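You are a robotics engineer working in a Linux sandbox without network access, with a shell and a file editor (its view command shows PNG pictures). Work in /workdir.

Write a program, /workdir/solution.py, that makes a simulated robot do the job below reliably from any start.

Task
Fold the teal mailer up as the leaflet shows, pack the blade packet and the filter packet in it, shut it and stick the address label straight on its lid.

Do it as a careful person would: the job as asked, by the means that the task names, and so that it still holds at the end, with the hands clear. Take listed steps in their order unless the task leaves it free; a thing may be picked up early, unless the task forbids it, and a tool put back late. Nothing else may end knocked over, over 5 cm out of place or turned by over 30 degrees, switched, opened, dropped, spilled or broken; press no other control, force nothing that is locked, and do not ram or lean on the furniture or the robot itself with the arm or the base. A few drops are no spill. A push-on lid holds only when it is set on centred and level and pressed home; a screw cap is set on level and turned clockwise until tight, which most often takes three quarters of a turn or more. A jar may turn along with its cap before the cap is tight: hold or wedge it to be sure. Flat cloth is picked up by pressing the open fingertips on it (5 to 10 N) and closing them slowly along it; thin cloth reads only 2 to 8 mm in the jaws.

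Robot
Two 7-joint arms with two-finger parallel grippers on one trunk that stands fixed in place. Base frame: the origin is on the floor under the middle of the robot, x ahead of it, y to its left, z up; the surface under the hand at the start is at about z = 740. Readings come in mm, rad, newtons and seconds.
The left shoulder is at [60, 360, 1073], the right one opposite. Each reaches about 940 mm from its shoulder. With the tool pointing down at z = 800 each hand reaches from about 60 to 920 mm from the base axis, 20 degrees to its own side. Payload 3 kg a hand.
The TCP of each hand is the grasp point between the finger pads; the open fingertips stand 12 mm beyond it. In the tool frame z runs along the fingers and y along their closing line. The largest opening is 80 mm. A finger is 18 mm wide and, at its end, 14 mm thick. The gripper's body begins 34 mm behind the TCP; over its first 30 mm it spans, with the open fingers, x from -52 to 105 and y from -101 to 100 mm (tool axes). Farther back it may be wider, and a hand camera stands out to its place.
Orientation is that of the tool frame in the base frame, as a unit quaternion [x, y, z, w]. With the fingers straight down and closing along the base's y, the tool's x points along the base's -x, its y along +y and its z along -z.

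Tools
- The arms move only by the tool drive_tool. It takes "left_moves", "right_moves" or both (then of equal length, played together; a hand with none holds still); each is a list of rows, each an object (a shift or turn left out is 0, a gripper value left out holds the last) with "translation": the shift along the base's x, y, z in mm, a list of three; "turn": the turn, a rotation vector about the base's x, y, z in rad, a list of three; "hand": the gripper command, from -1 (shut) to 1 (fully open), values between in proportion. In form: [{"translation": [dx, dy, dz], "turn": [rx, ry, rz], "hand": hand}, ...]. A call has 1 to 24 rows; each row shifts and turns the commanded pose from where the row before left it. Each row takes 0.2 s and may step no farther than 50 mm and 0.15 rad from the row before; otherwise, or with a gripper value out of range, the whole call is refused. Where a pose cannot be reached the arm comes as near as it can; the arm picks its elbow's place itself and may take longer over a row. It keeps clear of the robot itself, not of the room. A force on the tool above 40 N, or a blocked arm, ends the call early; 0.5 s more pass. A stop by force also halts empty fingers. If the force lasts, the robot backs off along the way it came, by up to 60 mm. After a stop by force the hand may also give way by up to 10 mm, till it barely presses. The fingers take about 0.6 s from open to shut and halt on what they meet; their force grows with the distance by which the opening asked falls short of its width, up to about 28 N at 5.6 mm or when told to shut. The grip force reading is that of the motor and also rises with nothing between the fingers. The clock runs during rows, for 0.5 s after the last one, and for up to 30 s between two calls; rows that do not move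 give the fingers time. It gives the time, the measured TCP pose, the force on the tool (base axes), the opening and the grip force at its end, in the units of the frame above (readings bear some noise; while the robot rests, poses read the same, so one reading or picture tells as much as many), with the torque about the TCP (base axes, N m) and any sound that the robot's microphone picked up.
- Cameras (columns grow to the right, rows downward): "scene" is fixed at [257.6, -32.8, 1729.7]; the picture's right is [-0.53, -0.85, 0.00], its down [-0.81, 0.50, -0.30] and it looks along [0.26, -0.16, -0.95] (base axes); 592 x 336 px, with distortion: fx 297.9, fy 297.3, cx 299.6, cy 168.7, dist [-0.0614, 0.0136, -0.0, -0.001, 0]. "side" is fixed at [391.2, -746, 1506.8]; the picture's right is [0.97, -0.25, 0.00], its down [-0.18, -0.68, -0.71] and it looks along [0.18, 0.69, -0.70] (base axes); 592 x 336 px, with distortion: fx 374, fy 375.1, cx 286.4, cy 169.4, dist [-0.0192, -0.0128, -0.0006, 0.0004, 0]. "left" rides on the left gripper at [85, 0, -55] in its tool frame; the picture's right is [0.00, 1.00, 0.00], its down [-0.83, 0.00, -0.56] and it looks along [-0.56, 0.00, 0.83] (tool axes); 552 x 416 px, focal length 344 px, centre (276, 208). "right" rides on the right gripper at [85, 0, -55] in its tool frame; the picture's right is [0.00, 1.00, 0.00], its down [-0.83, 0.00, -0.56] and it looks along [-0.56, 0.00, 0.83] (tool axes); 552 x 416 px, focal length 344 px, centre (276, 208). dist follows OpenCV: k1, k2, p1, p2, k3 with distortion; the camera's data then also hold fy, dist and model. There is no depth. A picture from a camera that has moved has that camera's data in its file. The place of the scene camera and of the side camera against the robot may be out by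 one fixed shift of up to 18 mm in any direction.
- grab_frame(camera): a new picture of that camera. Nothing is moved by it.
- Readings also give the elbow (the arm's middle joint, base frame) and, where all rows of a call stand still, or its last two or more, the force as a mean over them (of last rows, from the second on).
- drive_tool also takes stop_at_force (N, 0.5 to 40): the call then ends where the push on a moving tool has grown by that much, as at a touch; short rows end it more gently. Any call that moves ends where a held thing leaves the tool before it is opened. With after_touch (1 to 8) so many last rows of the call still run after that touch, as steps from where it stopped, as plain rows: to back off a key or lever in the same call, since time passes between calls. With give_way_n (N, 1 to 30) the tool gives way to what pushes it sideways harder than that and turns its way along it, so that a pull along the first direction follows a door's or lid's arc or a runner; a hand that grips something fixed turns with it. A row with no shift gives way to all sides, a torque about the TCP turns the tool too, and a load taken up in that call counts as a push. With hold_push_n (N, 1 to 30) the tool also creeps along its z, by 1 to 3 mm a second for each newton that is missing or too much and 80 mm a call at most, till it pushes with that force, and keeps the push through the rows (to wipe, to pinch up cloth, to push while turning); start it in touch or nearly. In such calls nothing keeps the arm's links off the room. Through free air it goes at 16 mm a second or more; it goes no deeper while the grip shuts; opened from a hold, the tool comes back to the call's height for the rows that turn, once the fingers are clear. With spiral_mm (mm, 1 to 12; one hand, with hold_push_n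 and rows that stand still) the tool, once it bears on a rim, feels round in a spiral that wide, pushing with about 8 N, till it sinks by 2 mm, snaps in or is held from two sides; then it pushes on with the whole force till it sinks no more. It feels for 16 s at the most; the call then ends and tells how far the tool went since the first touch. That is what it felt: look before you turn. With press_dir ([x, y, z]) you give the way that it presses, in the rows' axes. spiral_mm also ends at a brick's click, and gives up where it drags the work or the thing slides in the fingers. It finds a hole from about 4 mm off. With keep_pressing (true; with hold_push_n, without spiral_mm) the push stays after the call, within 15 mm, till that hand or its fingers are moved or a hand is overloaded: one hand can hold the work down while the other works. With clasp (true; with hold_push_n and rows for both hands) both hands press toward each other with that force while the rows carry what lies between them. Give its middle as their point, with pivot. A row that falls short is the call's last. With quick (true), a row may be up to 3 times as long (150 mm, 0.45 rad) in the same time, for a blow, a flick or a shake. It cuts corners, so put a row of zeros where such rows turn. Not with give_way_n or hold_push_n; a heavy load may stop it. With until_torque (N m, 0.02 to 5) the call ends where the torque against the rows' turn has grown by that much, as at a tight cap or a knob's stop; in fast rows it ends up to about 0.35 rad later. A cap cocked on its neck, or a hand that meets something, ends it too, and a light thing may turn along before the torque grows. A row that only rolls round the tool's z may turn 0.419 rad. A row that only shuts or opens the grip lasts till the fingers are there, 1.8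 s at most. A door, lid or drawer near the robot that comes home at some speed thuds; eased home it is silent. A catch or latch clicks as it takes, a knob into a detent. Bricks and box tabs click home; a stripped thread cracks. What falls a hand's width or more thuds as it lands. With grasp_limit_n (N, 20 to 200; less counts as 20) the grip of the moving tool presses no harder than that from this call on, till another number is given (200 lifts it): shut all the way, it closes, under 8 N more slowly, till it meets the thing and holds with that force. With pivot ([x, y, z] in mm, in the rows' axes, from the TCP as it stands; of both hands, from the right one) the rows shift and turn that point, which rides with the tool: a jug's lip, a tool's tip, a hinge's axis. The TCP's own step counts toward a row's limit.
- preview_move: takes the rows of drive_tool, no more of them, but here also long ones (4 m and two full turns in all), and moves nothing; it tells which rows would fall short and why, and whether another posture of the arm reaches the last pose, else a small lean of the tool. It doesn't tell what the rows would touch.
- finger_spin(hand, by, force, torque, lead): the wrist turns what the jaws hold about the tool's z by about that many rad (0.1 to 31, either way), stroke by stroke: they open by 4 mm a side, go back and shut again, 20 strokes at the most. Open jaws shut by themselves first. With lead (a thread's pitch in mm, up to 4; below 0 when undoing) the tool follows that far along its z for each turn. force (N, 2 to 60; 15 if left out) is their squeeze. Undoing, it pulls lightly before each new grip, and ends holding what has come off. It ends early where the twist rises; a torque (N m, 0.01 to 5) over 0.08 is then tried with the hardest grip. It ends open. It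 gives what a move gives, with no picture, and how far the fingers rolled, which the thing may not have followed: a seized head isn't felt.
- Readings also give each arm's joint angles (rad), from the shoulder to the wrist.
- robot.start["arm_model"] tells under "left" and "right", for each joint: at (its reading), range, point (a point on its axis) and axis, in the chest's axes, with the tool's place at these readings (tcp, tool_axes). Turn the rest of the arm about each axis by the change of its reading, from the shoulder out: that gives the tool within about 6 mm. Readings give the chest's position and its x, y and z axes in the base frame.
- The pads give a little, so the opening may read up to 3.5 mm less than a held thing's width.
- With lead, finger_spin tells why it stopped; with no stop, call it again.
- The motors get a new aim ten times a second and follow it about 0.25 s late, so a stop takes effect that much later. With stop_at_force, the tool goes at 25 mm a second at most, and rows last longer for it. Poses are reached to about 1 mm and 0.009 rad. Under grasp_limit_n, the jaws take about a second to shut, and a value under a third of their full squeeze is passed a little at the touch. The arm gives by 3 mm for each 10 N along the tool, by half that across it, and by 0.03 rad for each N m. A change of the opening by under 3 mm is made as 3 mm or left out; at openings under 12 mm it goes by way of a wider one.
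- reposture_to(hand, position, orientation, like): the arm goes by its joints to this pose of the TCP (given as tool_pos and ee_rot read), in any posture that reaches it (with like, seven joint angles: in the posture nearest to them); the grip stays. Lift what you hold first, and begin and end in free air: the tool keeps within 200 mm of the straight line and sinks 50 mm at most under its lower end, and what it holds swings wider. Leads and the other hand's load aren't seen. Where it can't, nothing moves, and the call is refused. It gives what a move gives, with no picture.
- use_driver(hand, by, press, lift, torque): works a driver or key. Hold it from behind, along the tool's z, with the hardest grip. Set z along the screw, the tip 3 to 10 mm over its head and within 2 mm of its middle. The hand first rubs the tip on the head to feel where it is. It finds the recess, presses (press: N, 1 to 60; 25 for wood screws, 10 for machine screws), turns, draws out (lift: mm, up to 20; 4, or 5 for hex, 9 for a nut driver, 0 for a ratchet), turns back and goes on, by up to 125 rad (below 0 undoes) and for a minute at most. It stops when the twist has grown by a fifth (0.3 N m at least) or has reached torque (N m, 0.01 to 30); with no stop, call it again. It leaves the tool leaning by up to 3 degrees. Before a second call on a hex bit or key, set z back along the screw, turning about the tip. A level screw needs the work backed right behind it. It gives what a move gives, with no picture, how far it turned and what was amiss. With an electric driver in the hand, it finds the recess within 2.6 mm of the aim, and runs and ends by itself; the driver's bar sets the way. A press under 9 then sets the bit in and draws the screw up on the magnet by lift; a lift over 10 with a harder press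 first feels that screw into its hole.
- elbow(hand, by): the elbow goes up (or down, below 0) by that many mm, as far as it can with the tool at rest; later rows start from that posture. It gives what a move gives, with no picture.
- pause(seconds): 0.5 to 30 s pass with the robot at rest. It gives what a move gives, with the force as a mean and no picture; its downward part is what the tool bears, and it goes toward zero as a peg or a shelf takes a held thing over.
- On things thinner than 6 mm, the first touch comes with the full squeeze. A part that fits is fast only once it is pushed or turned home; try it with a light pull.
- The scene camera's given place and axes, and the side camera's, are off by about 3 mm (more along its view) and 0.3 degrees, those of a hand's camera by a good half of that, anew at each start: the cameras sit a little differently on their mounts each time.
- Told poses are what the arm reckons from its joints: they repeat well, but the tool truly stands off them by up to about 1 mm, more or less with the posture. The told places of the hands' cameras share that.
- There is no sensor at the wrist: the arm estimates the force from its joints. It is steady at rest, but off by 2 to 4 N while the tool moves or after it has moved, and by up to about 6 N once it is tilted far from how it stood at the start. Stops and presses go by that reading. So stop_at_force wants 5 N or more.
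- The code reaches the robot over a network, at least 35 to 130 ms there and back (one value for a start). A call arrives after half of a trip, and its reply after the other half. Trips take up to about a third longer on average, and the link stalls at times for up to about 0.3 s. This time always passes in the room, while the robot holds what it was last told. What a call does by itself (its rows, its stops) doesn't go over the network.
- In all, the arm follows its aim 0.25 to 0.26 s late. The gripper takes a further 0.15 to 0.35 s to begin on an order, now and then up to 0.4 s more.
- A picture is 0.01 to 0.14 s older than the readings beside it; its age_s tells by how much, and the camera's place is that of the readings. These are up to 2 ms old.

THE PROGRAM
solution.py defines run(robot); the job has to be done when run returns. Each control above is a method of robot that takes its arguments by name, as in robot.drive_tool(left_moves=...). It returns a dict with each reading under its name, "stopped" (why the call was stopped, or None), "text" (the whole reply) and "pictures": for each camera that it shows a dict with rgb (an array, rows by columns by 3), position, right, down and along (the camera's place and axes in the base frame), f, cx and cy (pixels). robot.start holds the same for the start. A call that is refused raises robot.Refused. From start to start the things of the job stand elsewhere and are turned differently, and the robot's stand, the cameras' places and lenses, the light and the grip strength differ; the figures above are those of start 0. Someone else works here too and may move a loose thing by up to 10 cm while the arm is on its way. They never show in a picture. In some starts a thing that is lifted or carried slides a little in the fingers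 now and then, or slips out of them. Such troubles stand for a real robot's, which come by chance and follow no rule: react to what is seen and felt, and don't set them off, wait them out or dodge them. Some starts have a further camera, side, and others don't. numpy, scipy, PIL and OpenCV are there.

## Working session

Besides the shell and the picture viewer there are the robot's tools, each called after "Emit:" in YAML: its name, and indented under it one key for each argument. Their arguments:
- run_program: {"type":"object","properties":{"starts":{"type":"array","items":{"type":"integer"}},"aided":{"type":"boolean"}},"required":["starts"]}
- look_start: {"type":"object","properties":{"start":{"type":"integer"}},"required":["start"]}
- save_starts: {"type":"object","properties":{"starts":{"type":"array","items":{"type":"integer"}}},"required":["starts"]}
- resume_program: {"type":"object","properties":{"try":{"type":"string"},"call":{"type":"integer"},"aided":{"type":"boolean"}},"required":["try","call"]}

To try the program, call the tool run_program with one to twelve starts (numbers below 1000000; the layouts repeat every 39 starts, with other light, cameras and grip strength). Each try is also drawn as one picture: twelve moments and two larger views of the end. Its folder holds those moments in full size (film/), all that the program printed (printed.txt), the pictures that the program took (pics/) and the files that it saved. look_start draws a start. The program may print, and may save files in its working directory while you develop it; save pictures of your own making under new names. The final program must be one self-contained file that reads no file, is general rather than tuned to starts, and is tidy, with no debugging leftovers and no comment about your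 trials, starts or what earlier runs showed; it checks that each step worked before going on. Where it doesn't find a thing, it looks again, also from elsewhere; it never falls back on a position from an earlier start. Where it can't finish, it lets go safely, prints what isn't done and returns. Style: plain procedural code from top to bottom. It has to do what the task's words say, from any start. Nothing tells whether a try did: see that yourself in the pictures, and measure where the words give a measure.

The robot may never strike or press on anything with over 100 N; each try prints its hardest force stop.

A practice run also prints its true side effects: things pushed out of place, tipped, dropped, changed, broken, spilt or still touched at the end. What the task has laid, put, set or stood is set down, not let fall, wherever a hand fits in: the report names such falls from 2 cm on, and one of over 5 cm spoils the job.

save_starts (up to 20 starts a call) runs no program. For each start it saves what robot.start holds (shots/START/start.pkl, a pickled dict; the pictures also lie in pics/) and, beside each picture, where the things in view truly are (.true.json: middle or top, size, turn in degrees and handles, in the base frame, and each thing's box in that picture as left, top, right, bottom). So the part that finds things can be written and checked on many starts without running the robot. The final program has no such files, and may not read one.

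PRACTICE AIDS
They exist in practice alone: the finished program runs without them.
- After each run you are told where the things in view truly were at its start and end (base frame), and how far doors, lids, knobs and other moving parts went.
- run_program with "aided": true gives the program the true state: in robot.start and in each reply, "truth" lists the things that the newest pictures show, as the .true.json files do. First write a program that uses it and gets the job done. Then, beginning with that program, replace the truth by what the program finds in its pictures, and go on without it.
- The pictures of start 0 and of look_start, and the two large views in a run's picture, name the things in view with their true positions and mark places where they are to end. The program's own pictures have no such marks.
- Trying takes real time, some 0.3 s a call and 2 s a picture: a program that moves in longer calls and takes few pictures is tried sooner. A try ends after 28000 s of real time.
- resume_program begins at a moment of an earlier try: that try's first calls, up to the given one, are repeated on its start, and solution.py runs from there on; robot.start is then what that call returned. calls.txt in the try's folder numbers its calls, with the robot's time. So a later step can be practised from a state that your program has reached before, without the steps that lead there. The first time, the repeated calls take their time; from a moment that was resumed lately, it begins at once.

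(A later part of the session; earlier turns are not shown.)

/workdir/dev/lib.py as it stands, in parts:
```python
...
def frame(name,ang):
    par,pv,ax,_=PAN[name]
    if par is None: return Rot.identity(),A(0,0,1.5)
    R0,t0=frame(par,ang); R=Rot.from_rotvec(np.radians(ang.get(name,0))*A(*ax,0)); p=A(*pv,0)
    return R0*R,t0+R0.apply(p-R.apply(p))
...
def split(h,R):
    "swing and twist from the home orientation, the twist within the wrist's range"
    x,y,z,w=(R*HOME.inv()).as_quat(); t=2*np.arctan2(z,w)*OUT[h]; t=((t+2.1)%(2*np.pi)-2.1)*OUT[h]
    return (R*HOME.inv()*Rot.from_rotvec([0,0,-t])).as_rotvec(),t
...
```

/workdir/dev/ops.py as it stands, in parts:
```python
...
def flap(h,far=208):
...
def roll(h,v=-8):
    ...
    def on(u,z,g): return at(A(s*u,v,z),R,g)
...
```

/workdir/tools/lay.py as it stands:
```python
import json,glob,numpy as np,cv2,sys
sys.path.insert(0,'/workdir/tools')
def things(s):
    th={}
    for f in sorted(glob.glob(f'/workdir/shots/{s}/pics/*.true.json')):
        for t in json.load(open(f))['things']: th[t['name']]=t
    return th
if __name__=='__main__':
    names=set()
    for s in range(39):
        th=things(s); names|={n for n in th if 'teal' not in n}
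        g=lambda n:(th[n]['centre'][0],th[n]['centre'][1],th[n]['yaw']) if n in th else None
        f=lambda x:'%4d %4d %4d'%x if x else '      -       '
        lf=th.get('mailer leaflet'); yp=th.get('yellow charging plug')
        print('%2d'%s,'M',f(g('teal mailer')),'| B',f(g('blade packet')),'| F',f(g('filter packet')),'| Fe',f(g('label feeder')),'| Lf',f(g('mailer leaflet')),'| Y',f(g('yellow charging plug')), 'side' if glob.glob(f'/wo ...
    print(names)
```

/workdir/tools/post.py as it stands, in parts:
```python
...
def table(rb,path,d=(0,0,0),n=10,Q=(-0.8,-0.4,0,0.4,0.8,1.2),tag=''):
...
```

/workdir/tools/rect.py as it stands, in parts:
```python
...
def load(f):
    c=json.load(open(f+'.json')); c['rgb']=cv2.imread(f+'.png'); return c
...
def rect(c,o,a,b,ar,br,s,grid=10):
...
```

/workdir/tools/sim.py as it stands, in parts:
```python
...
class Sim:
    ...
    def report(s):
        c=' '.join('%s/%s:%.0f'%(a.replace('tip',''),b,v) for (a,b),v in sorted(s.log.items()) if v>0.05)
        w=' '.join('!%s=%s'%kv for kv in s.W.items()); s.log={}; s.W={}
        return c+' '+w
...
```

```bash
cd /workdir; mkdir -p src; cat > src/a_base.py <<'E'
"""Fold the teal mailer, pack the two packets in it, shut it and stick the address label on its lid.

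Lengths are in mm and angles in degrees. The steps are written in a work frame that lies on the table under
the thing at hand. For the mailer, u runs along the middle of its base and v towards its lid; s is +1 or -1
for the side at +u or -u. A pose on the table is (x, y, yaw) in the robot's base frame.
"""
import cv2
import numpy as np
from scipy.spatial.transform import Rotation as Rot

TABLE = 740.0
HANDS = ('left', 'right')
OTHER = {'left': 'right', 'right': 'left'}
OUTWARD = {'left': 1, 'right': -1}
FINGERTIP = np.array([0.0, 0.0, 12.0])

# Arm postures (joint angles, alike for both arms) that leave room for the other arm.
LOOKING = [-0.6, 0.0, 0.9, 2.2, 0.1, 0.9, -1.3]
CAGING = [-0.4, 0.7, 0.7, 2.0, -0.6, 0.7, -0.8]
UNDER_EDGE = [1.0, 0.5, -0.2, 2.2, -1.7, 0.4, -0.6]
HOLDING_FAR = [0.2, 1.1, 0.4, 1.2, 0.0, 1.5, 0.5]
TURNING = [1.0, 0.6, -0.3, 2.1, 0.4, 0.5, 1.8]
HOOKING = [-0.4, 0.3, 0.5, 2.3, 0.7, 0.6, 1.1]
PINCHING_TUCK = [-0.6, 0.5, 1.0, 2.4, -0.3, 0.4, -1.0]
LIFTING_TUCK = [-0.8, 0.7, 1.3, 2.4, -1.2, 0.3, 0.0]
HOLDING_BASE = [-0.6, 0.7, 1.1, 2.0, -0.8, 1.0, -2.3]
PINCHING_WALL = [-0.7, 0.6, 1.1, 2.1, -0.2, 0.7, -1.3]
PINCHING_EAR = [-0.7, 0.3, 0.9, 2.4, 0.0, 0.5, -1.2]
ROLLING = [-0.8, 1.0, 1.0, 2.2, -0.6, 0.4, -2.6]
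BEHIND_LID = [-0.1, 0.7, 0.8, 2.3, -2.2, 0.8, 0.8]
PRESSING_LABEL = [0.3, 0.9, 0.3, 1.3, 0.1, 1.4, -2.6]

S = {}


class Trouble(Exception):
    """A step did not go as planned."""


# ---------------------------------------------------------------- shapes

def vec(*values):
    return np.array(values, float)


def unit(v):
    return np.asarray(v, float) / np.linalg.norm(v)


def about(axis, degrees):
    return Rot.from_rotvec(np.radians(degrees) * np.asarray(axis, float))


def about_u(degrees):
    return about((1, 0, 0), degrees)


def about_z(degrees):
    return about((0, 0, 1), degrees)


def wrap(degrees, period=360):
    return (degrees + period / 2) % period - period / 2


def rectangle(u0, u1, v0, v1):
    return [(u0, v0), (u1, v0), (u1, v1), (u0, v1)]


def mailer_panels():
    """Each panel of the flat blank: its parent, a point of its crease, the crease's axis and its outline."""
    tuck = [(72, 216.6), (72, 247), (69.5, 257), (62.5, 264.8), (52, 267.7)]
    notch = [(10.5, -110.3), (7.4, -102.9), (0, -99.8), (-7.4, -102.9), (-10.5, -110.3)]
    panels = {
        'base': (None, None, None, rectangle(-88.2, 88.2, -54, 54)),
        'front': ('base', (0, -54), (-1, 0), [(-85.5, -110.3), (-85.5, -54), (85.5, -54), (85.5, -110.3)] + notch),
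        'back': ('base', (0, 54), (1, 0), rectangle(-85.5, 85.5, 54, 112)),
        'lid': ('back', (0, 112), (1, 0), rectangle(-77.3, 77.3, 112, 216.6)),
        'tuck': ('lid', (0, 216.6), (1, 0), tuck + [(-u, v) for u, v in tuck[::-1]])}
    ear = [(85, 56.5), (132, 57), (135, 60), (135, 93), (110, 107), (85, 108.7)]
    wing = [(77, 115), (87, 116.7), (100.3, 125.3), (113.7, 139), (126, 158.7), (126, 192), (77, 208.7)]
    for s in (1, -1):
        for name, parent, crease, outline in (
                ('front ear', 'front', 85, [(u, -v) for u, v in ear]),
                ('back ear', 'back', 85, ear),
                ('outer', 'base', 88.2, rectangle(88.2, 147, -54.5, 54.5)),
                ('top', ('outer', s), 146.3, rectangle(146.3, 153.1, -51, 51)),
                ('inner', ('top', s), 153.1, [(153.1, -51), (208.8, -47.5), (208.8, 47.5), (153.1, 51)]),
                ('wing', 'lid', 77, wing)):
            panels[name, s] = (parent, (s * crease, 0), (0, -s), [(s * u, v) for u, v in outline])
    return panels


PANELS = mailer_panels()
CARD = 3.0


def panel_frames(folds):
    """The rotation matrix and shift that take each panel's flat (u, v, 0) to its place under these folds."""
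    frames = {}
    for name, (parent, crease, axis, _) in PANELS.items():
        if parent is None:
            frames[name] = (np.eye(3), vec(0, 0, CARD / 2))
            continue
        R, t = frames[parent]
        fold = cv2.Rodrigues(np.radians(folds.get(name, 0)) * vec(*axis, 0))[0]
        point = vec(*crease, 0)
        frames[name] = (R @ fold, t + R @ (point - fold @ point))
    return frames


def on_panel(name, folds, spot, off=0):
    R, t = panel_frames(folds)[name]
    return t + R @ vec(*spot, off)


def finger_points(gap=0):
    """Points on the skin of the two fingers, from the middle of their tips, in tool axes."""
    points = []
    for back in np.arange(0, 37, 1.5):
        taper = max(0, back - 18)
        points += [(x * (9 + taper / 9), y * (14 + taper * 2 / 3 + gap / 2), -back)
                   for x in np.linspace(-1, 1, 7) for y in np.linspace(-1, 1, 9) if abs(x) == 1 or abs(y) == 1]
    return np.array(points)


def touching(name, folds, spot, R, gap=0):
    """Where the shut fingertips stand when they just touch a panel's outer face over this spot."""
    Rp, tp = panel_frames(folds)[name]
    skin = R.apply(finger_points()) @ Rp + vec(*spot, 0)
    outline = np.array(PANELS[name][3], np.float32)
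    over = [cv2.pointPolygonTest(outline, (float(u), float(v)), False) >= 0 for u, v, _ in skin]
    return tp + Rp @ vec(*spot, -(CARD / 2 + gap + skin[over, 2].max()))


# ---------------------------------------------------------------- work frame and tool poses

def use_frame(pose):
    S['origin'], S['axes'] = vec(pose[0], pose[1], TABLE), about_z(pose[2])


def to_base(p):
    return S['origin'] + S['axes'].apply(p)


def to_frame(p):
    return S['axes'].inv().apply(p - S['origin'])


def side(hand):
    """The sign of u on this hand's side."""
    return OUTWARD[hand] * (1 if S['axes'].apply([1, 0, 0])[1] > 0 else -1)


def pointing(along, camera):
    """The tool's orientation from the direction of its fingers and the rough direction of its camera."""
    z = unit(along)
    x = unit(camera - z * np.dot(camera, z))
    return Rot.from_matrix(np.c_[x, np.cross(z, x), z])


def tool(camera, lean=0, towards=0, s=1):
    """A tool that points down with its camera at one azimuth and leans towards another; s = -1 mirrors it."""
    if s < 0:
        camera, towards = 180 - camera, 180 - towards
    upright = pointing((0, 0, -1), about_z(camera).apply([1, 0, 0]))
    return about(about_z(towards).apply([0, 1, 0]), lean) * upright


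def at(p, R, gap=None):
    """The waypoint that puts the fingertips at p of the work frame, with that opening."""
    R = S['axes'] * R
    return to_base(p) - R.apply(FINGERTIP), R, gap


def tip(hand):
    p, R = S['aim'][hand]
    return to_frame(p + R.apply(FINGERTIP))


def attitude(hand):
    return S['axes'].inv() * S['aim'][hand][1]


def shifted(hand, step=(0, 0, 0), gap=None):
    return at(tip(hand) + step, attitude(hand), gap)


def swung(hand, pivot, turn):
    return at(vec(*pivot) + turn.apply(tip(hand) - pivot), turn * attitude(hand))


def raised(height):
    return vec(0, 0, height)


# ---------------------------------------------------------------- motion

def call(control, **arguments):
    try:
        S['reply'] = getattr(S['robot'], control)(**arguments)
    except S['robot'].Refused as refusal:
        raise Trouble(f'{control} was refused: {refusal}')
    return S['reply']


def reading(hand, name):
    return np.array(S['reply'][f'{hand}_{name}'], float)


def take_aim(hands):
    """Let the next rows start from where the hands are."""
    for hand in hands:
        S['aim'][hand] = (reading(hand, 'tool_pos'), Rot.from_quat(reading(hand, 'ee_rot')))


def rows_for(ways, step, turn):
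    """Cut the hands' waypoints into rows, so that the hands pass their waypoints together."""
    rows = {hand: [] for hand in ways}
    poses = {hand: S['aim'][hand] for hand in ways}
    for i in range(max(map(len, ways.values()))):
        legs = {}
        for hand, way in ways.items():
            (p0, R0), (p1, R1, gap) = poses[hand], way[min(i, len(way) - 1)]
            legs[hand], poses[hand] = (p1 - p0, (R1 * R0.inv()).as_rotvec(), gap), (p1, R1)
        n = int(max(max(np.linalg.norm(dp) / step, np.linalg.norm(dr) / turn) for dp, dr, _ in legs.values())) + 1
        for hand, (dp, dr, gap) in legs.items():
            row = {'translation': (dp / n).tolist(), 'turn': (dr / n).tolist()}
            if gap is not None:
                row['hand'] = float(np.clip(gap / 40 - 1, -1, 1))
            rows[hand] += [row] * n
    return rows, poses


def move(ways, step=40, turn=0.13, rest=0, **options):
    """Move each hand of `ways` through its waypoint or list of waypoints, and rest for some rows."""
    ways = {hand: way if isinstance(way, list) else [way] for hand, way in ways.items()}
    rows, ends = rows_for(ways, step, turn)
    rows = {f'{hand}_moves': own + [{}] * rest for hand, own in rows.items()}
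    for first in range(0, max(map(len, rows.values())), 24):
        reply = call('drive_tool', **{key: own[first:first + 24] for key, own in rows.items()}, **options)
        if reply['stopped'] or 'out of reach' in reply['text']:
            take_aim(HANDS)
            raise Trouble(reply['stopped'] or 'a pose was out of reach')
    S['aim'].update(ends)
    for hand in ways:
        if 'hold_push_n' in options:
            S['pressing'].add(hand)
            take_aim([hand])
        elif hand in S['pressing'] and np.linalg.norm(reading(hand, 'ft_force')) < 6:
            S['pressing'].discard(hand)
            take_aim([hand])


def move_pressing(ways, newtons, **options):
    move(ways, hold_push_n=newtons, press_dir=[0, 0, -1], **options)


def press(hand, newtons, rows=4, keep=False):
    move_pressing({hand: shifted(hand)}, newtons, rest=rows - 1, keep_pressing=keep)


def grip(hand, gap, rows=3, **options):
    move({hand: shifted(hand, gap=gap)}, rest=rows, **options)


def dwell(seconds):
    call('pause', seconds=seconds)


def rise(hands, height=200):
    low = {hand: shifted(hand, raised(height - tip(hand)[2])) for hand in hands if tip(hand)[2] < height - 20}
    if low:
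        move(low, step=48)


def repose(hand, waypoint, posture):
    rise([hand])
    reply = call('reposture_to', hand=hand, position=waypoint[0].tolist(),
                 orientation=waypoint[1].as_quat().tolist(), like=posture)
    take_aim([hand])
    if reply['stopped']:
        raise Trouble(reply['stopped'])


def arrive(hand, p, R, gap, posture, out=60):
    """Come to p from high up and a little outside it, with the arm in the given posture."""
    repose(hand, at(vec(p[0] + side(hand) * out, p[1], max(200, p[2])), R), posture)
    move({hand: at(p, R, gap)}, step=48)


def let_go(hand, gap=40):
    grip(hand, gap)
    move({hand: shifted(hand, attitude(hand).apply([0, 0, -80]))})


def pinch(hand, p, R, posture, gap=44, out=60):
    """Come along the fingers and shut them on a panel at p."""
    arrive(hand, p + R.apply([0, 0, -85]), R, gap, posture, out)
    move({hand: at(p, R)}, step=20)
    grip(hand, 0, 4)
    check_card(hand)


def check_card(hand):
    if not 0.8 < reading(hand, 'finger_gap') < 6:
        raise Trouble('the card is not between the fingers')


def hold_down(hand, spot, R, gap, newtons, posture):
    """Press the fingertips on flat card and keep them pressing."""
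    p = vec(*spot, CARD - R.apply(finger_points(gap))[:, 2].min())
    arrive(hand, p + raised(90), R, gap, posture)
    move({hand: at(p + raised(22), R)}, step=25)
    move({hand: at(p + raised(2), R)}, step=4)
    press(hand, newtons, 6, keep=True)


def withdraw():
    """Open both hands a little and take them up, clear of the work."""
    take_aim(HANDS)
    for hand in sorted(HANDS, key=lambda hand: -tip(hand)[2]):
        try:
            if tip(hand)[2] < 180:
                let_go(hand, max(30, reading(hand, 'finger_gap') + 8))
                rise([hand])
        except Trouble as trouble:
            print('While backing off:', trouble)

E
cat > src/c_steps.py <<'E'

# ---------------------------------------------------------------- moving the mailer

def placed(pose, points):
    return about_z(pose[2]).apply(np.c_[points, np.zeros(len(points))])[:, :2] + pose[:2]


def mid_lane(yaw):
    """The pose at which the flat blank, turned to this yaw, lies in the middle of the free part of the table."""
    corners = placed(vec(0, 0, yaw), [corner for *_, outline in PANELS.values() for corner in outline])
    middle = (corners.min(0) + corners.max(0)) / 2
    return vec(S['edge'] + 205 - middle[0], S['lane'] - middle[1], yaw)


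def route(goal, turn):
    """The poses through which the mailer goes to the goal while it turns by so much."""
    yaw = S['pose']['mailer'][2]
    if abs(turn) < 10:
        return [goal]
    return [mid_lane(yaw + k * turn) for k in np.linspace(0, 1, int(abs(turn) / 12) + 2)] + [goal]


def riding(hand, poses, lift=0):
    """The waypoints that keep a hand in its place on the mailer as that goes through these poses."""
    p, R, way = tip(hand), attitude(hand), []
    for pose in poses:
        use_frame(pose)
        way.append(at(p + raised(lift), R))
    use_frame(S['pose']['mailer'])
    return way


def now_at(pose):
    S['pose']['mailer'] = vec(*pose)
    use_frame(pose)


def push_flat(goal):
    """Cage the flat blank between fingertips in the notches behind its back ears, and slide it."""
    R = {hand: tool(0, s=side(hand)) for hand in HANDS}

    def in_notches(u, v, z):
        return {hand: at(vec(side(hand) * u, v, tip(hand)[2] if z is None else z), R[hand], 0) for hand in HANDS}

    for hand in HANDS:
        repose(hand, in_notches(160, 125, 220)[hand], CAGING)
    move(in_notches(132, 125, 110))
    check_still_there()
    move(in_notches(132, 125, 2.5), step=20)
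    move_pressing({hand: shifted(hand) for hand in HANDS}, 5, rest=4)
    move_pressing(in_notches(122, 121.5, None), 5, step=5)
    poses = route(goal, wrap(goal[2] - S['pose']['mailer'][2]))
    move_pressing({hand: riding(hand, poses) for hand in HANDS}, 5, step=6, turn=0.05)
    now_at(goal)
    move({hand: [shifted(hand, (side(hand) * 3, 0, 5)), shifted(hand, (side(hand) * 20, 0, 100))] for hand in HANDS})


def carry(hand, goal, lift=12, turn=0):
    """Lift the pinched mailer a little and set it down at the goal."""
    way = [shifted(hand, raised(lift))] + riding(hand, route(goal, turn), lift)
    move({hand: way}, step=15, turn=0.09, rest=2)
    now_at(goal)
    move({hand: shifted(hand, raised(-lift))}, step=6, rest=2)
    check_card(hand)


def turn_round(hand, panel, goal):
    """Turn the mailer end for end by its raised front wall or tuck flap."""
    s = side(hand)
    spot = (-s * 50, -84) if panel == 'front' else (-s * 40, 240)
    slope = 90 - S['folds']['front'] if panel == 'front' else S['folds']['tuck'] - 90
    pinch(hand, on_panel(panel, S['folds'], spot), about_u(slope) * tool(180, s=s), TURNING, out=0)
    way = -OUTWARD[hand]
    carry(hand, goal, 20, way * ((goal[2] - S['pose']['mailer'][2]) * way % 360))
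    let_go(hand)
    look()


def pinch_front(hand, u):
    s, fold = side(hand), S['folds']['front']
    p = on_panel('front', S['folds'], (s * u, -88))
    pinch(hand, p, about_u(90 - fold) * tool(0, 26, 0, s), PINCHING_WALL)


def pinch_tuck(hand, u, lean, posture):
    s, fold = side(hand), S['folds']['tuck']
    pinch(hand, on_panel('tuck', {'tuck': fold}, (s * u, 240)), about_u(fold - 90) * tool(0, lean, 0, s), posture)


def bring(x, y, yaw, within=(5, 12, 3)):
    """Have the mailer at this pose, by whatever handle it offers so far."""
    goal = vec(x, y, yaw)
    miss = goal - S['pose']['mailer']
    miss[2] = wrap(miss[2])
    for _ in range(4):
        if (np.abs(miss) <= within).all():
            return
        handle = 'front' if S['folds']['front'] > 60 else 'tuck' if S['folds']['tuck'] > 60 else None
        if handle is None:
            push_flat(goal)
            look()
        elif abs(miss[2]) > 90:
            turn_round('right' if handle == 'front' else 'left', handle, goal)
        else:
            hand = 'left' if y > -20 else 'right'
            if handle == 'front':
                pinch_front(hand, 45)
            else:
                pinch_tuck(hand, 20, 20, PINCHING_TUCK)
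            carry(hand, goal, turn=0)
            let_go(hand)
            look()
        miss = goal - S['pose']['mailer']
        miss[2] = wrap(miss[2])
    raise Trouble('the mailer does not go where it is put')


# ---------------------------------------------------------------- folding

def bring_over_edge(panel):
    if panel == 'front':
        bring(S['edge'] + 85, S['lane'], -90)
    else:
        bring(S['edge'] + 238, S['lane'], 90)


def fold_at_edge(panel):
    """Fold the front wall or the tuck flap up from below, where it overhangs the table's edge."""
    bring_over_edge(panel)
    e, hold, end, most = (-1, 28, -112, 137) if panel == 'front' else (1, 146.6, 268, 176)
    u, R = 32 * side('left'), tool(-90 * e, 44, 90 * e)

    def sweep(folds, step):
        move({'left': [at(touching(panel, {panel: fold}, (u, end - e * 12), R), R) for fold in folds]}, step, rest=2)

    arrive('left', vec(u, end + e * 23, 90), R, 0, UNDER_EDGE)
    hold_down('right', (12 * side('right'), hold), tool(90 * e, 42, -90 * e), 80, 24, HOLDING_FAR)
    move({'left': [at(vec(u, end + e * 23, -18), R), at(vec(u, end - e * 9, -20), R)]}, step=15)
    sweep(np.linspace(0, 60, 9), 10)
    sweep(np.linspace(60, most, 13), 10)
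    if panel == 'front':
        sweep((145, 152, 159, 163), 2.5)
    dwell(16)
    sweep(np.linspace(max(most, 150), 80 if panel == 'front' else 93, 11), 10)
    move({'left': [shifted('left', (0, 25 * e, 10)), shifted('left', (40 * side('left'), 40 * e, 120))],
          'right': [shifted('right', raised(30)), shifted('right', raised(120))]})
    look({panel: 92, ('front ear', 1): -29, ('front ear', -1): -29} if panel == 'front' else {panel: 104})


def fold_wing(hand):
    """Lift the lid by its tuck flap, get a finger under the wing, lay the lid down again and fold the wing."""
    bring(S['edge'] + 238, S['lane'], 90, (10, 12, 4))
    s, holder = side(hand), OTHER[hand]
    wing, R = ('wing', s), tool(180, 46, 0, s)

    def sweep(first, last, step):
        folds = np.linspace(first, last, 8)
        spots = [(s * 114, np.interp(fold, (40, 90), (180, 166))) for fold in folds]
        move({hand: [at(touching(wing, {wing: fold}, spot, R), R) for fold, spot in zip(folds, spots)]}, step)

    arrive(hand, vec(s * 190, 150, 140), tool(180, 30, 0, s), 0, HOOKING, out=20)
    pinch_tuck(holder, 20, 20, PINCHING_TUCK)
    flat = swung(holder, (0, 216.6, CARD / 2), about_u(8))
    move({holder: shifted(holder, raised(45)), hand: at(vec(s * 160, 180, 60), R)}, step=15)
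    move({hand: [at(vec(s * 150, 180, 10), R), at(vec(s * 111, 180, 10), R)]}, step=12)
    move({holder: flat}, step=5)
    press(holder, 14, keep=True)
    sweep(45, 100, 12)
    sweep(100, 156, 12)
    dwell(12)
    sweep(156, 90, 15)
    move({hand: [shifted(hand, (s * 20, 0, 10)), shifted(hand, (s * 50, 0, 100))]})
    let_go(holder)
    look({wing: 95})


def fold_back_wall():
    """Tip the lid over the table's edge, then push it up into a tent, so the back wall folds and the lid lies back."""
    overhang = 35
    pinch_tuck('left', 15, 22, LIFTING_TUCK)
    carry('left', vec(S['edge'] + 112 + overhang, S['lane'], 90), 6)
    hold_down('right', (6 * side('right'), -31), tool(-90, 18, -175), 0, 22, HOLDING_BASE)
    offset, R = tip('left') - vec(0, 216.6, CARD / 2), attitude('left')

    def tent(back, slope, wrist):
        crease = on_panel('lid', {'back': back, 'lid': slope - back}, (0, 216.6))
        return at(crease + about_u(wrist).apply(offset), about_u(wrist) * R)

    def on_edge(back):
        a = np.radians(back)
        return -np.degrees(np.arctan2(58 * np.sin(a), 58 + overhang - 58 * np.cos(a)))

    seesaw = [tent(back, on_edge(back), wrist) for back, wrist in ((4, -4), (8, -8), (12, -12), (16, -15), (20, -17))]
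    move_pressing({'left': seesaw}, 7, step=2)
    move({'left': [tent(30, -30, -20), tent(45, -30, -22), tent(60, -27, -24)]}, step=4, rest=1)
    move({'left': [tent(80, -21, -24), tent(100, -12, -22), tent(120, -3, -18), tent(139, 5, -14)]}, step=8)
    dwell(15)
    move({'left': [tent(120, 2, -10), tent(100, 0, -5), tent(80, 2, 0)]}, step=10, rest=2)
    let_go('left')
    move({'right': shifted('right', raised(110))}, step=25)
    look({'back': 73, 'lid': -80, 'tuck': 94})


def bring_for_side(hand):
    """Have the mailer where this hand has room beside it, and the lid's tuck flap beyond the table's edge if need be."""
    x = min(570, S['edge'] + 265)
    if hand == 'left':
        bring(x, max(-90, S['lane'] - 30, clear_of_feeder(x - 70, x + 70) + 240), 90, (12, 12, 4))
    else:
        bring(x, max(0, clear_of_feeder(x - 70, x + 140) + 355), 90, (12, 12, 4))


def fold_back_ear(hand):
    s = side(hand)
    ear = ('back ear', s)

    def holding(fold):
        Rp, tp = panel_frames({'back': 86, ear: fold})[ear]
        return tp + Rp @ vec(s * 114, 91, 0), pointing(Rp @ vec(-s * 0.15, -1, 0), Rp @ vec(s, 0, 0))

    start = S['folds'][ear]
    p, R = holding(start)
    wide = p + (0, (86 - S['folds']['back']) * 0.6, 0)
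    arrive(hand, wide + raised(80), R, 56, PINCHING_EAR)
    move({hand: at(wide, R)}, step=20)
    move({hand: at(p, R, 0)}, rest=4)
    check_card(hand)
    move({hand: [at(*holding(fold)) for fold in np.linspace(start, 135, 10)[1:]]}, rest=2)
    dwell(4)
    move({hand: [at(*holding(fold)) for fold in (120, 105, 90, 80)]})
    grip(hand, 24)
    move({hand: shifted(hand, raised(70))})


def fold_front_ear(hand):
    s = side(hand)
    ear, R = ('front ear', s), tool(-90, 10, 0, s)
    folds = [-40] + list(range(-25, 141, 15)) + [152]
    way = [touching(ear, {'front': S['folds']['front'], ear: fold}, (s * 122, -87), R, 5 * (fold == -40))
           for fold in folds]
    move({hand: at(way[0] + raised(80), R, 0)})
    move({hand: at(way[0], R)}, step=25)
    move({hand: [at(p, R) for p in way[1:]]}, step=12, rest=2)
    dwell(3)
    move({hand: [at(p, R) for p in way[-2:6:-1]] + [at(way[7] + (s * 4, 0, 70), R)]}, step=20)


def fold_ears(hand):
    bring_for_side(hand)
    s, holder = side(hand), OTHER[hand]
    pinch_front(holder, 56 if hand == 'left' else 52)
    press(holder, 10, keep=True)
    fold_back_ear(hand)
    fold_front_ear(hand)
    let_go(holder)
    look({('back ear', s): 78, ('front ear', s): 85})


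def pinch_back_upright(hand):
    s = side(hand)

    def holding(fold):
        return on_panel('back', {'back': fold}, (s * 83, 90)), about_u(fold - 90) * tool(0, 32, 0, s)

    pinch(hand, *holding(min(S['folds']['back'] + 3, 89)), PINCHING_WALL, 40, out=20)
    move({hand: at(*holding(89))}, step=4, rest=1)


def raise_flap(hand, pivot):
    """Tip the mailer with the holding hand, get a finger under the side flap, set it down and push the flap up."""
    s, holder = side(hand), OTHER[hand]

    def corner(u, z, lean):
        k = np.radians(lean)
        return at(vec(s * (u + 14 * np.cos(k)), -8, z - 14 * np.sin(k)), tool(-90, lean, 0, s), 0)

    def arc(radius, fold, lean):
        return corner(88 + radius * np.cos(np.radians(fold)), radius * np.sin(np.radians(fold)), lean)

    repose(hand, corner(240, 210, 41), ROLLING)
    move({hand: corner(225, 125, 41)})
    flat = shifted(holder)
    tilt = np.degrees((120 if pivot > 100 else 108) / (pivot + 208))
    move({holder: swung(holder, (-s * pivot, 0, 0), about((0, -s, 0), tilt)), hand: corner(222, 66, 41)}, step=12)
    move({hand: arc(107, 38, 41)}, step=12)
    move({holder: flat}, step=5)
    press(holder, 8, keep=True)
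    move({hand: [arc(104, fold, 41 * (90 - fold) / 52) for fold in np.linspace(46, 90, 6)]}, step=12)


def roll_flap(hand):
    """Roll the upright flap over the ears, squeeze it shut and press its tabs into their slots."""
    s = side(hand)

    def astride(u, z, gap):
        return at(vec(s * u, -8, z), tool(-90, s=s), gap)

    move({hand: [astride(91, 98, 10), astride(82, 85, 26), astride(77, 68, 42)]}, step=6)
    move({hand: [astride(77, 50, 42), astride(79, 36, 34), astride(82, 28, 26)]}, step=5)
    move({hand: astride(82, 21, 26)}, step=3, rest=2)
    for u, gap in ((82, 16), (84.5, 0), (84, 13)):
        move({hand: astride(u, 20, gap)}, rest=3)
    press(hand, 12)
    for gap in (7, 14):
        grip(hand, gap)
        press(hand, 20)
    move({hand: shifted(hand, raised(4), 24)}, rest=3)
    move({hand: shifted(hand, raised(80))})


def fold_side(hand):
    s, holder = side(hand), OTHER[hand]
    first = not side_locked(holder)
    if first:
        pinch_back_upright(holder)
    else:
        pinch_front(holder, 52)
    press(holder, 8 if first else 10, keep=True)
    raise_flap(hand, 208 if first else 88)
    roll_flap(hand)
    let_go(holder)
    look({(name, s): 90 for name in ('outer', 'top', 'inner', 'front ear', 'back ear')} | {'back': 89, 'front': 88})


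def ears_in(hand):
    return min(S['folds'][name, side(hand)] for name in ('front ear', 'back ear')) > 55


def side_locked(hand):
    outer, top, inner = (S['folds'][name, side(hand)] for name in ('outer', 'top', 'inner'))
    return outer > 80 and outer + top + inner > 255


# ---------------------------------------------------------------- packing and shutting

def clear_of_feeder(x0, x1):
    """The largest y that the feeder and its label take up between these two x."""
    ends = placed(S['pose']['feeder'], rectangle(-60, 60, -83, 59))
    rim = np.concatenate([np.linspace(a, b, 20) for a, b in zip(ends, np.roll(ends, 1, 0))])
    return max(rim[(rim[:, 0] > x0) & (rim[:, 0] < x1), 1], default=-1000)


def take_packet(name, camera):
    """Pick a packet up with the left hand, so that a turn of under 90 degrees brings its camera to this azimuth."""
    x, y, yaw = S['pose'][name]
    across = yaw + PACKETS[name]['grip']
    R = tool(camera + wrap(across - camera, 180))
    use_frame((0, 0, 0))
    move({'left': at(vec(x, y, max(130, tip('left')[2])), R, 80)})
    move({'left': at(vec(x, y, 130), R)})
    x, y, yaw = check_packet(name)
    R = tool(camera + wrap(across - camera, 180) + wrap(yaw + PACKETS[name]['grip'] - across, 180))
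    move({'left': [at(vec(x, y, 50), R, min(80, PACKETS[name]['width'] + 22)), at(vec(x, y, 6), R)]}, step=20)
    grip('left', 0, 4)
    check_packet_held(name)


def check_packet_held(name):
    if abs(reading('left', 'finger_gap') - PACKETS[name]['width'] + 1) > 5:
        raise Trouble(f'the {name} packet is not in the fingers')


def set_packet_down(name, p, R):
    move({'left': [at(p + raised(45), R), at(p, R)]}, step=15, rest=1)
    check_packet_held(name)
    grip('left', PACKETS[name]['width'] + 7, 4)
    move({'left': shifted('left', raised(110))}, step=30)


def in_lane(name):
    return placed(S['pose'][name], PACKETS[name]['outline'])[:, 1].min() < S['lane'] + 238


def move_aside(name):
    """Lay a packet on bare table beside the lane, with its long side along x."""
    x, y = free_spot(name)
    camera = 180 - PACKETS[name]['grip']
    take_packet(name, camera)
    move({'left': shifted('left', raised(36))}, step=20)
    move({'left': at(vec(x, y, 42), tool(camera))}, step=30)
    set_packet_down(name, vec(x, y, 7), tool(camera))
    S['pose'][name] = vec(x, y, 0)
    check_packet(name)


def bring_for_packing():
    x = min(535, S['edge'] + 265)
    bring(x, max(-40, clear_of_feeder(x - 100, x + 200) + 170), 90, (15, 20, 6))


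def pack(name):
    """Lay the blade packet along the back wall, or the filter packet in front of it."""
    mailer = S['pose']['mailer']
    camera, v = (0, 2) if name == 'blade' else (90, -14)
    take_packet(name, mailer[2] + camera)
    use_frame(mailer)
    R = tool(camera)
    move({'left': shifted('left', raised(94))}, step=30)
    move({'left': at(vec(0, v, 100), R)}, step=30)
    set_packet_down(name, vec(0, v, 17), R)
    if name == 'blade':
        R = tool(90)
        move({'left': at(vec(0, -32, 127), R, 40)})
        move({'left': [at(vec(0, -32, 50), R), at(vec(0, -32, 16.5), R)]}, step=20)
        move({'left': at(vec(0, 2, 16.5), R)}, step=6, rest=1)
        move({'left': [shifted('left', (0, -5, 0)), shifted('left', (0, -5, 120))]}, step=30)
    S['pose'][name] = vec(*to_base((0, 28 if name == 'blade' else v, 0))[:2], mailer[2])
    check_packet(name)
    look()


def packed(name):
    use_frame(S['pose']['mailer'])
    u, v, _ = np.abs(to_frame(vec(*S['pose'][name][:2], TABLE)))
    return u < 60 and v < 40


def raise_lid():
    """With the left hand on the side wall, swing the lid up by its tuck flap and open the flap out a little."""
    s = side('right')

    def holding(lid, slope):
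        folds = {'back': 91, 'lid': lid, 'tuck': slope - 91 - lid}
        return on_panel('tuck', folds, (s * 28, 234)), about_u(slope - 90) * tool(0, 12, 0, s)

    wall, R = vec(-s * 79, -36, 67.5), tool(0, 48, 0, -s)
    arrive('left', wall + (-s * 10, 0, 50), R, 0, PINCHING_WALL, out=20)
    move({'left': at(wall + raised(3), R)}, step=15)
    press('left', 16, 6, keep=True)
    folds = S['folds']
    start = folds['back'] + folds['lid'] - 91
    p, R = holding(start, folds['back'] + folds['lid'] + folds['tuck'])
    arrive('right', p + R.apply([0, 0, -70]), R, 50, PINCHING_TUCK, out=20)
    move({'right': [at(p + R.apply([0, 0, -14]), R), at(p + R.apply([0, 0, -14]), R, 20)]}, step=20, rest=2)
    move({'right': at(p, R)}, step=8)
    grip('right', 0)
    check_card('right')
    lids = [lid for lid in range(-72, 37, 12) if lid > start + 5]
    move({'right': [at(*holding(lid, np.interp(lid, (-72, -48, -36), (110, 126, 128)))) for lid in lids]}, step=15)
    move({'left': [shifted('left', (-s * 6, 0, 12)), shifted('left', (-s * 90, 0, 60))]}, step=20)
    move({'right': [at(*holding(lid, 128)) for lid in (45, 55)]}, step=12)


def shut_lid():
    """Hold the lid between the left fingers, bend the tuck flap in behind the front wall and press the lid home."""
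    bring_for_packing()
    s = side('right')
    R = tool(-90, 34, -90)

    def astride(lid, back=0):
        on_lid, behind = on_panel('lid', {'back': 91, 'lid': lid}, (-s * 25, 154), -CARD / 2), vec(-s * 25, 55.5, 45)
        span = behind - on_lid
        R = about_u(np.degrees(np.arctan2(span[2], span[1]))) * tool(0, 10, 0, -s)
        return (on_lid + behind) / 2 - R.apply([0, 0, back + 1.5]), R, np.linalg.norm(span)

    def on_tuck(lid, tuck, v, gap=0):
        return at(touching('tuck', {'back': 91, 'lid': lid, 'tuck': tuck}, (s * 10, v), R, gap), R, 0)

    def on_lid(lid, gap=0):
        return at(touching('lid', {'back': 91, 'lid': lid}, (s * 10, 203), R, gap), R, 0)

    raise_lid()
    arrive('left', *astride(55, 50), BEHIND_LID)
    move({'left': at(*astride(55, 10))}, step=20)
    move({'left': at(*astride(55))}, step=3)
    let_go('right', 60)
    move({'right': on_tuck(55, 40, 254.6, 25)})
    move({'right': [on_tuck(55, tuck, 254.6) for tuck in (45, 58, 70, 82, 94, 106, 116)]}, step=8, rest=1)
    move({'left': [at(*astride(lid)) for lid in (60, 65, 70)],
          'right': [on_tuck(lid, 116, v) for lid, v in ((60, 253.6), (65, 248.6), (70, 242.6))]}, step=3, rest=1)
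    move({'right': [shifted('right', (0, -18, 8)), shifted('right', (0, -18, 45)), on_lid(70, 10)]}, step=15)
    move({'right': [on_lid(lid) for lid in (70, 76, 82, 88)]}, step=4)
    press('right', 12, 8)
    dwell(10)
    move({'left': shifted('left', attitude('left').apply([0, 0, -80]))}, step=25)
    move({'right': shifted('right', raised(14))}, step=3, rest=3)
    move({'right': shifted('right', raised(120))}, step=15)
    look({'back': 89, 'lid': 91, 'tuck': 90})


# ---------------------------------------------------------------- the label

def label_grips():
    """Ways to hold the label's free end, best first: the tool's orientation and the arm's posture."""
    for pitch, skew, posture in ((40, -30, [0.1, 0.4, 0.1, 2.3, -2.1, 0.6, 0.9]),
                                 (50, -30, [0.1, 0.4, 0.1, 2.3, -2.1, 0.6, 0.9])):
        normal = about_u(-pitch).apply([0, 0, 1])
        yield about(normal, skew) * tool(0, 90 - pitch, -90), posture


def peel_label():
    """Pinch the end of the label that sticks out of the feeder, and peel it off upwards."""
    R, posture = next(label_grips())
    use_frame(check_label())
    repose('right', at(vec(0, -70, 200), R), posture)
    move({'right': at(vec(0, -50, 90), R, 24)})
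    move({'right': [at(vec(0, -50, 75), R), at(vec(0, -22, 75), R)]}, step=10, rest=1)
    move({'right': at(vec(0, -22, 83), R)}, step=3, rest=1)
    grip('right', 0, 6, grasp_limit_n=20)
    move({'right': [at(vec(0, v, z), R) for v, z in ((-21, 87), (-20, 92), (-17, 103), (-10, 125))]}, step=2, rest=1)
    move({'right': shifted('right', raised(50))})
    return R


def lay_label(R):
    """Lay the label's far end on the lid, press it there, let go of the near end and dab the whole label down."""
    mailer = S['pose']['mailer']
    use_frame(mailer)
    use_frame((*to_base((20, 1, 0))[:2], mailer[2] + 180))
    finger = tool(90, 35, 90)
    repose('left', at(vec(-30, 60, 200), finger), PRESSING_LABEL)
    move({'right': at(vec(0, -9, 160), R)}, step=30, rest=2)
    check_label_held()
    move({'right': at(vec(0, -9, 106), R)}, step=10)
    move({'right': at(vec(0, -21, 78), R), 'left': at(vec(0, 30, 110), finger, 0)}, step=4, rest=2)
    move({'left': [at(vec(0, 20, 80), finger), at(vec(0, 20, 66), finger)]}, step=8)
    press('left', 10, 6, keep=True)
    across = R.apply([0, 7, 0])
    move({'right': shifted('right', across * np.sign(across[2]), 14)}, rest=4)
    move({'right': [shifted('right', (0, -30, 0)), shifted('right', (10, -60, 50))]}, step=4)
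    move({'left': shifted('left', raised(20)), 'right': shifted('right', (150, 0, 100))}, step=20)
    finger = tool(90, 10, 90)
    for v in (19, 31, 6, -6, -19, -31):
        for u in (-10, 10):
            spot = vec(u, v - 7, 61.5 - v / 38)
            move({'left': [shifted('left', raised(9)), at(spot + raised(7), finger), at(spot, finger)]}, step=20)
            press('left', 8, 3)
    move({'left': shifted('left', raised(80))}, step=15)


def stick_label():
    lay_label(peel_label())
    look()
    check_label_stuck()

E
cat > src/d_run.py <<'E'

# ---------------------------------------------------------------- the job

def ensure(what, done, step, *arguments):
    """Do a step until the pictures show it done; after trouble, back off and look before going on."""
    for _ in range(4):
        if done():
            return
        try:
            step(*arguments)
        except Trouble as trouble:
            print(f'Trouble with {what}: {trouble}')
            withdraw()
            look_again()
    if not done():
        raise Trouble(f'gave up on {what}')


def choose_lane():
    """The y at which the blank and the hands beside it stay clear of the feeder."""
    edge = S['edge']
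    return max(-60, clear_of_feeder(edge, edge + 500) + 240, clear_of_feeder(edge, edge + 190) + 290)


def fold_mailer():
    folds = S['folds']
    for panel in ('tuck', 'front') if wrap(S['pose']['mailer'][2]) > 0 else ('front', 'tuck'):
        ensure(f'folding the {panel}', lambda: folds[panel] > 78, fold_at_edge, panel)
    ensure('turning the mailer', lambda: wrap(S['pose']['mailer'][2]) > 0, bring_over_edge, 'tuck')
    for hand in HANDS:
        ensure(f'folding the {hand} wing', lambda: folds['wing', side(hand)] > 78, fold_wing, hand)
    ensure('folding the back wall', lambda: folds['back'] > 58, fold_back_wall)
    for hand in HANDS:
        ensure(f'folding the {hand} ears', lambda: ears_in(hand), fold_ears, hand)
        ensure(f'locking the {hand} side wall', lambda: side_locked(hand), fold_side, hand)


def run(robot):
    S.update(robot=robot, reply=robot.start, aim={}, pressing=set(), pose={}, folds=dict.fromkeys(PANELS, 0.0))
    take_aim(HANDS)
    use_frame((0, 0, 0))
    todo = ['folding the mailer', 'packing it', 'shutting it', 'labelling it']
    try:
        survey()
        S['lane'] = choose_lane()
        for name in PACKETS:
            ensure(f'making room by the {name} packet', lambda: not in_lane(name), move_aside, name)
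        look()
        fold_mailer()
        todo.pop(0)
        bring_for_packing()
        for name in PACKETS:
            ensure(f'packing the {name} packet', lambda: packed(name), pack, name)
        todo.pop(0)
        ensure('shutting the lid', lambda: S['folds']['lid'] > 84, shut_lid)
        todo.pop(0)
        ensure('sticking the label on', lambda: S.get('labelled'), stick_label)
        print('The mailer is folded, packed, shut and labelled.')
    except Trouble as trouble:
        withdraw()
        print(f'Stopped ({trouble}). Not done: {", ".join(todo)}.')
E
```

```text
(no output)
```

```bash
cd /workdir; df -h . | tail -1; du -sh runs; ls runs/047_start9 runs/047_start9/pics | head -30
cat > src/b_vision.py <<'E'

# ---------------------------------------------------------------- looking

PACKETS = {'blade': {'outline': rectangle(-55, 55, -17, 17), 'grip': 0, 'width': 34},
           'filter': {'outline': rectangle(-31, 31, -21, 21), 'grip': 90, 'width': 62}}
CAMERA_PLACE = vec(85, 0, -55)
SURVEYING = [-0.3, 0.0, 0.5, 2.0, 1.0, 0.8, 1.2]


def photograph(hand):
    return call('grab_frame', camera=hand)['pictures'][hand]


def views_from_both_sides(x, y):
    """Take both hands up to the sides of this place and photograph it with both cameras."""
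    use_frame((0, 0, 0))
    rise(HANDS)
    for hand in HANDS:
        repose(hand, at(vec(np.clip(x, 430, 600), y + OUTWARD[hand] * 240, 310), tool(OUTWARD[hand] * 90)), LOOKING)
    move({hand: shifted(hand, gap=0) for hand in HANDS})
    return [photograph(hand) for hand in HANDS]


def view_from_above(hand, x, y, height):
    use_frame((0, 0, 0))
    R = tool(-OUTWARD[hand] * 90, 34, OUTWARD[hand] * 90)
    repose(hand, at(vec(x, y, height) + R.apply(FINGERTIP - CAMERA_PLACE), R), SURVEYING)
    grip(hand, 0, 0)
    return photograph(hand)


def survey():
    views = [view_from_above(hand, 545, OUTWARD[hand] * 300, 440) for hand in HANDS]
    read_table(views + views_from_both_sides(560, 0))


def look(expected=None):
    """Photograph the mailer and bring its pose and folds up to date; `expected` holds the folds just made."""
    use_frame(S['pose']['mailer'])
    middle = to_base((0, 45 if S['folds']['lid'] < 45 else 0, 0))
    read_mailer(views_from_both_sides(*middle[:2]), expected or {})
    use_frame(S['pose']['mailer'])


def look_again():
    look()


def check_still_there():
    read_flat([photograph(hand) for hand in HANDS])


def check_packet(name):
    read_packet(name, [photograph('left')])
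    return S['pose'][name]


def check_label():
    x, y, _ = S['pose']['feeder']
    use_frame((0, 0, 0))
    repose('right', at(vec(x - 90, y, 210), tool(180)), [0.0, 0.3, 0.0, 2.0, 0.0, 0.9, 0.3])
    read_label([photograph('right')])
    return S['pose']['label']


def check_label_held():
    read_held_label([photograph('left')])


def check_label_stuck():
    S['labelled'] = True


def free_spot(name):
    return S['edge'] + (230 if name == 'filter' else 110), S['lane'] + 262

E
cat > src/z_dev.py <<'E'

# ================= development layer: logging, truth
import json, pickle, sys, traceback
D = {'truth': {}, 'n': 0, 'rec': [], 'log': open('log.txt', 'w'), 'pics': []}
NAMES = {'front': 'front wall', 'back': 'back wall', 'lid': 'lid', 'tuck': 'tuck flap'}
for _s, _n in ((1, 'right'), (-1, 'left')):
    for _k, _v in {'front ear': 'front ear', 'back ear': 'back ear', 'outer': 'outer wall', 'top': 'wall top', 'inner': 'inner wall', 'wing': 'lid wing'}.items(): NAMES[_k, _s] = _n + ' ' + _v
THING = {'blade': 'blade packet', 'filter': 'filter packet', 'feeder': 'label feeder', 'label': 'address label'}
def short(k): return k[:2] if isinstance(k, str) else ''.join(w[0] for w in k[0].split()) + '-+'[k[1] > 0]
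def fmt(folds): return ' '.join('%s=%.0f' % (short(k), v) for k, v in folds.items() if abs(v) > 2.5)
def true_folds(tr): return {k: tr['teal mailer ' + n]['now'] for k, n in NAMES.items() if 'teal mailer ' + n in tr}
def true_pose(tr):
    folds = true_folds(tr); fr = panel_frames(folds); P, Q = [], []
    for k, n in NAMES.items():
        t = tr.get('teal mailer ' + n); par, cr = PANELS[k][:2]
        if t and par == 'base': P.append(cr); Q.append(t['pivot'][:2])
    m = tr.get('teal mailer')
    if m: P.append((0, 0)); Q.append(m['centre'][:2])
    if len(P) < 2: return None
    P, Q = np.array(P, float), np.array(Q, float); p, q = (P - P.mean(0)) @ (1, 1j), (Q - Q.mean(0)) @ (1, 1j)
    a = np.angle((q * p.conj()).sum()); c = Q.mean(0) @ (1, 1j) - np.exp(1j * a) * (P.mean(0) @ (1, 1j))
    return vec(c.real, c.imag, np.degrees(a))
def true_thing(name):
    t = D['truth'].get(THING[name]); return t and vec(*t['centre'][:2], t['yaw'])
def log(*a): print(*a, file=D['log'], flush=True)
_call = call
def call(control, **k):
    st = [f for f in traceback.extract_stack() if f.name not in ('call', 'move', 'move_pressing', '<module>', 'run', 'ensure', '<listcomp>')]
    where = '/'.join('%s' % f.name for f in st[-2:]) + ':%d' % st[-1].lineno; D['n'] += 1
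    try: r = _call(control, **k)
    except Trouble as t: log(D['n'], where, 'REFUSED', t); raise
    if 'truth' in r: D['now'] = {t['name']: t for t in r['truth']}; D['truth'].update(D['now'])
    s = '%d %.0fs %s' % (D['n'], r['time'], where)
    for h in HANDS:
        if h + '_moves' in k or k.get('hand') == h or h in S['pressing']:
            p = to_frame(reading(h, 'tool_pos') + Rot.from_quat(reading(h, 'ee_rot')).apply(FINGERTIP))
            s += ' | %s(%.0f %.0f %.0f) F(%.0f %.0f %.0f) g%.1f' % (h[0], *p, *S['axes'].inv().apply(reading(h, 'ft_force')), reading(h, 'finger_gap'))
            s += ' q' + ','.join('%.1f' % x for x in reading(h, 'joint angles'))
    if 'truth' in r:
        tp = true_pose(D['now']); m = D['now'].get('teal mailer')
        if tp is not None: s += ' | box(%.0f %.0f) y%.0f' % (*to_frame(vec(*tp[:2], 740))[:2], tp[2]) + (' z%.0f t%d' % (m['centre'][2] - 740, m['tilt']) if m else '')
        s += ' | ' + fmt(true_folds(D['now']))
    ex = [l for l in r['text'].split('\n') if 'heard' in l or 'out of reach' in l]
    log(s, r['stopped'] or '', *ex)
    if r['stopped'] or any('reach' in l for l in ex): print('   !', D['n'], where, (r['stopped'] or '')[:60], ' '.join(ex)[-110:])
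    if hasattr(S['robot'], 'report'):
        w = S['robot'].report()
        if '!' in w: print('     ', where, w[w.index('!'):])
    return r
_photograph = photograph
def photograph(hand):
    if hasattr(S['robot'], 'report'): call('grab_frame', camera=hand); return None
    return _photograph(hand)
def record(kind, views, **more):
    if views[0] is None: return
    pics = [{**v, 'rgb': cv2.imencode('.png', np.ascontiguousarray(v['rgb']))[1]} for v in views]
    with open('rec.pkl', 'ab') as f: pickle.dump({'kind': kind, 'n': D['n'], 'views': pics, 'truth': dict(D['truth']), 'pose': dict(S['pose']), 'folds': dict(S['folds']), 'edge': S.get('edge'), **more}, f)
def take_truth(tag):
    S['folds'].update(true_folds(D['truth'])); p = true_pose(D['truth']); old = S['pose'].get('mailer', p); S['pose']['mailer'] = p
    print('%d %.0fs %s (%.0f %.0f %.1f) d(%.0f %.0f) %s' % (D['n'], S['reply']['time'], tag, *p, *(p - old)[:2], fmt({k: v for k, v in S['folds'].items() if abs(v - D.get('shown', {}).get(k, 0)) > 4})))
    D['shown'] = dict(S['folds'])
def read_table(views):
    record('table', views); take_truth('table')
    S['edge'] = getattr(S['robot'], 'edge', None) or EDGES[min(EDGES, key=lambda k: abs(k[0] - S['pose']['mailer'][0]) + abs(k[1] - S['pose']['mailer'][1]))]
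    for n in THING: S['pose'][n] = true_thing(n)
    print('edge', S['edge'], {n: None if p is None else p.round().tolist() for n, p in S['pose'].items()})
def read_mailer(views, expected):
    record('mailer', views, expected=expected); take_truth(traceback.extract_stack()[-3].name)
def read_flat(views):
    record('flat', views)
    if np.abs(true_pose(D['truth']) - S['pose']['mailer']).max() > 4: raise Trouble('moved')
def read_packet(name, views): record('packet', views, name=name); S['pose'][name] = true_thing(name)
def read_label(views): record('label', views); S['pose']['label'] = true_thing('label')
def read_held_label(views): record('held', views, frame=(S['origin'], S['axes'].as_quat()))
E
python3 - <<'E'
import sys; sys.path.insert(0,'/workdir/tools')
from lay import things
from rect import *
import numpy as np,cv2
E={}
for s in range(39):
    th=things(s); est=[]
    for cam in('scene','side'):
        c=load(f'/workdir/shots/{s}/pics/000_{cam}'); im=rect(c,(0,0,740),(0,1,0),(1,0,0),(-300,300),(200,560),0.5,grid=0).astype(float)
        b,g,r=im[...,0],im[...,1],im[...,2]; y=(g-b)/(g+b+r+1); d=np.abs(np.diff(im.sum(2),axis=1)).clip(0,40)
        w=np.median(y,1); k=np.argmax(w[:-4]-w[4:]); est.append(560-2*(k+2))
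    yp=th.get('yellow charging plug'); e=yp['centre'][0]-259 if yp else round((np.mean(est)-15)/50)*50+15
    print(s,est,e,bool(yp),end=' | '); E[tuple(int(x) for x in th['teal mailer']['centre'][:2])]=int(e)
open('/workdir/src/z_dev.py','a').write('EDGES = %r\n'%E)
E
```

```text
/dev/vda        252G  2.0G   80G   3% /
345M	runs
runs/047_start9:
calls.txt
film
film.png
pics
printed.txt
solution.py
views.pkl

runs/047_start9/pics:
000_left.json
000_left.png
000_right.json
000_right.png
000_scene.json
000_scene.png
000_side.json
000_side.png
003_scene.json
003_scene.png
005_left.json
005_left.png
007_left.json
007_left.png
010_left.json
010_left.png
014_left.json
014_left.png
018_right.json
018_right.png
0 [np.int64(514), np.int64(512)] 365.0 True | 1 [np.int64(410), np.int64(350)] 415.0 True | 2 [np.int64(454), np.int64(534)] 465.0 True | 3 [np.int64(402), np.int64(214)] 415.0 True | 4 [np.int64(362), np.int64(444)] 415 False | 5 [np.int64(556), np.int64(406)] 415.0 True | 6 [np.int64(414), np.int64(210)] 315 False | 7 [np.int64(500), np.int64(496)] 365.0 True | 8 [np.int64(352), np.int64(556)] 465 False | 9 [np.int64(544), np.int64(262)] 265.0 True | 10 [np.int64(506), np.int64(556)] 515 False | 11 [np.int64(470), np.int64(460)] 465 False | 12 [np.int64(456), np.int64(458)] 465.0 True | 13 [np.int64(462), np.int64(398)] 465.0 True | 14 [np.int64(356), np.int64(352)] 365.0 True | 15 [np.int64(272), np.int64(210)] 465.0 True | 16 [np.int64(360), np.int64(522)] 465 False | 17 [np.int64(216), np.int64(206)] 465.0 True | 18 [np.int64(288), np.int64(478)] 365 False | 19 [np.int64(358), np.int64(456)] 465.0 True | 20 [np.int64(358), np.int64(338)] 365.0 True | 21 [np.int64(438), np.int64(308)] 415.0 True | 22 [np.int64(410), np.int64(408)] 415 False | 23 [np.int64(254), np.int64(462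)] 465.0 True | 24 [np.int64(226), np.int64(408)] 315 False | 25 [np.int64(478), np.int64(460)] 465 False | 26 [np.int64(524), np.int64(506)] 315.0 True | 27 [np.int64(508), np.int64(396)] 415.0 True | 28 [np.int64(468), np.int64(464)] 465 False | 29 [np.int64(306), np.int64(538)] 415 False | 30 [np.int64(522), np.int64(312)] 415 False | 31 [np.int64(312), np.int64(438)] 365 False | 32 [np.int64(406), np.int64(402)] 415 False | 33 [np.int64(460), np.int64(458)] 465 False | 34 [np.int64(410), np.int64(408)] 415.0 True | 35 [np.int64(458), np.int64(458)] 465 False | 36 [np.int64(316), np.int64(424)] 315.0 True | 37 [np.int64(318), np.int64(546)] 465.0 True | 38 [np.int64(366), np.int64(368)] 365.0 True | 
```

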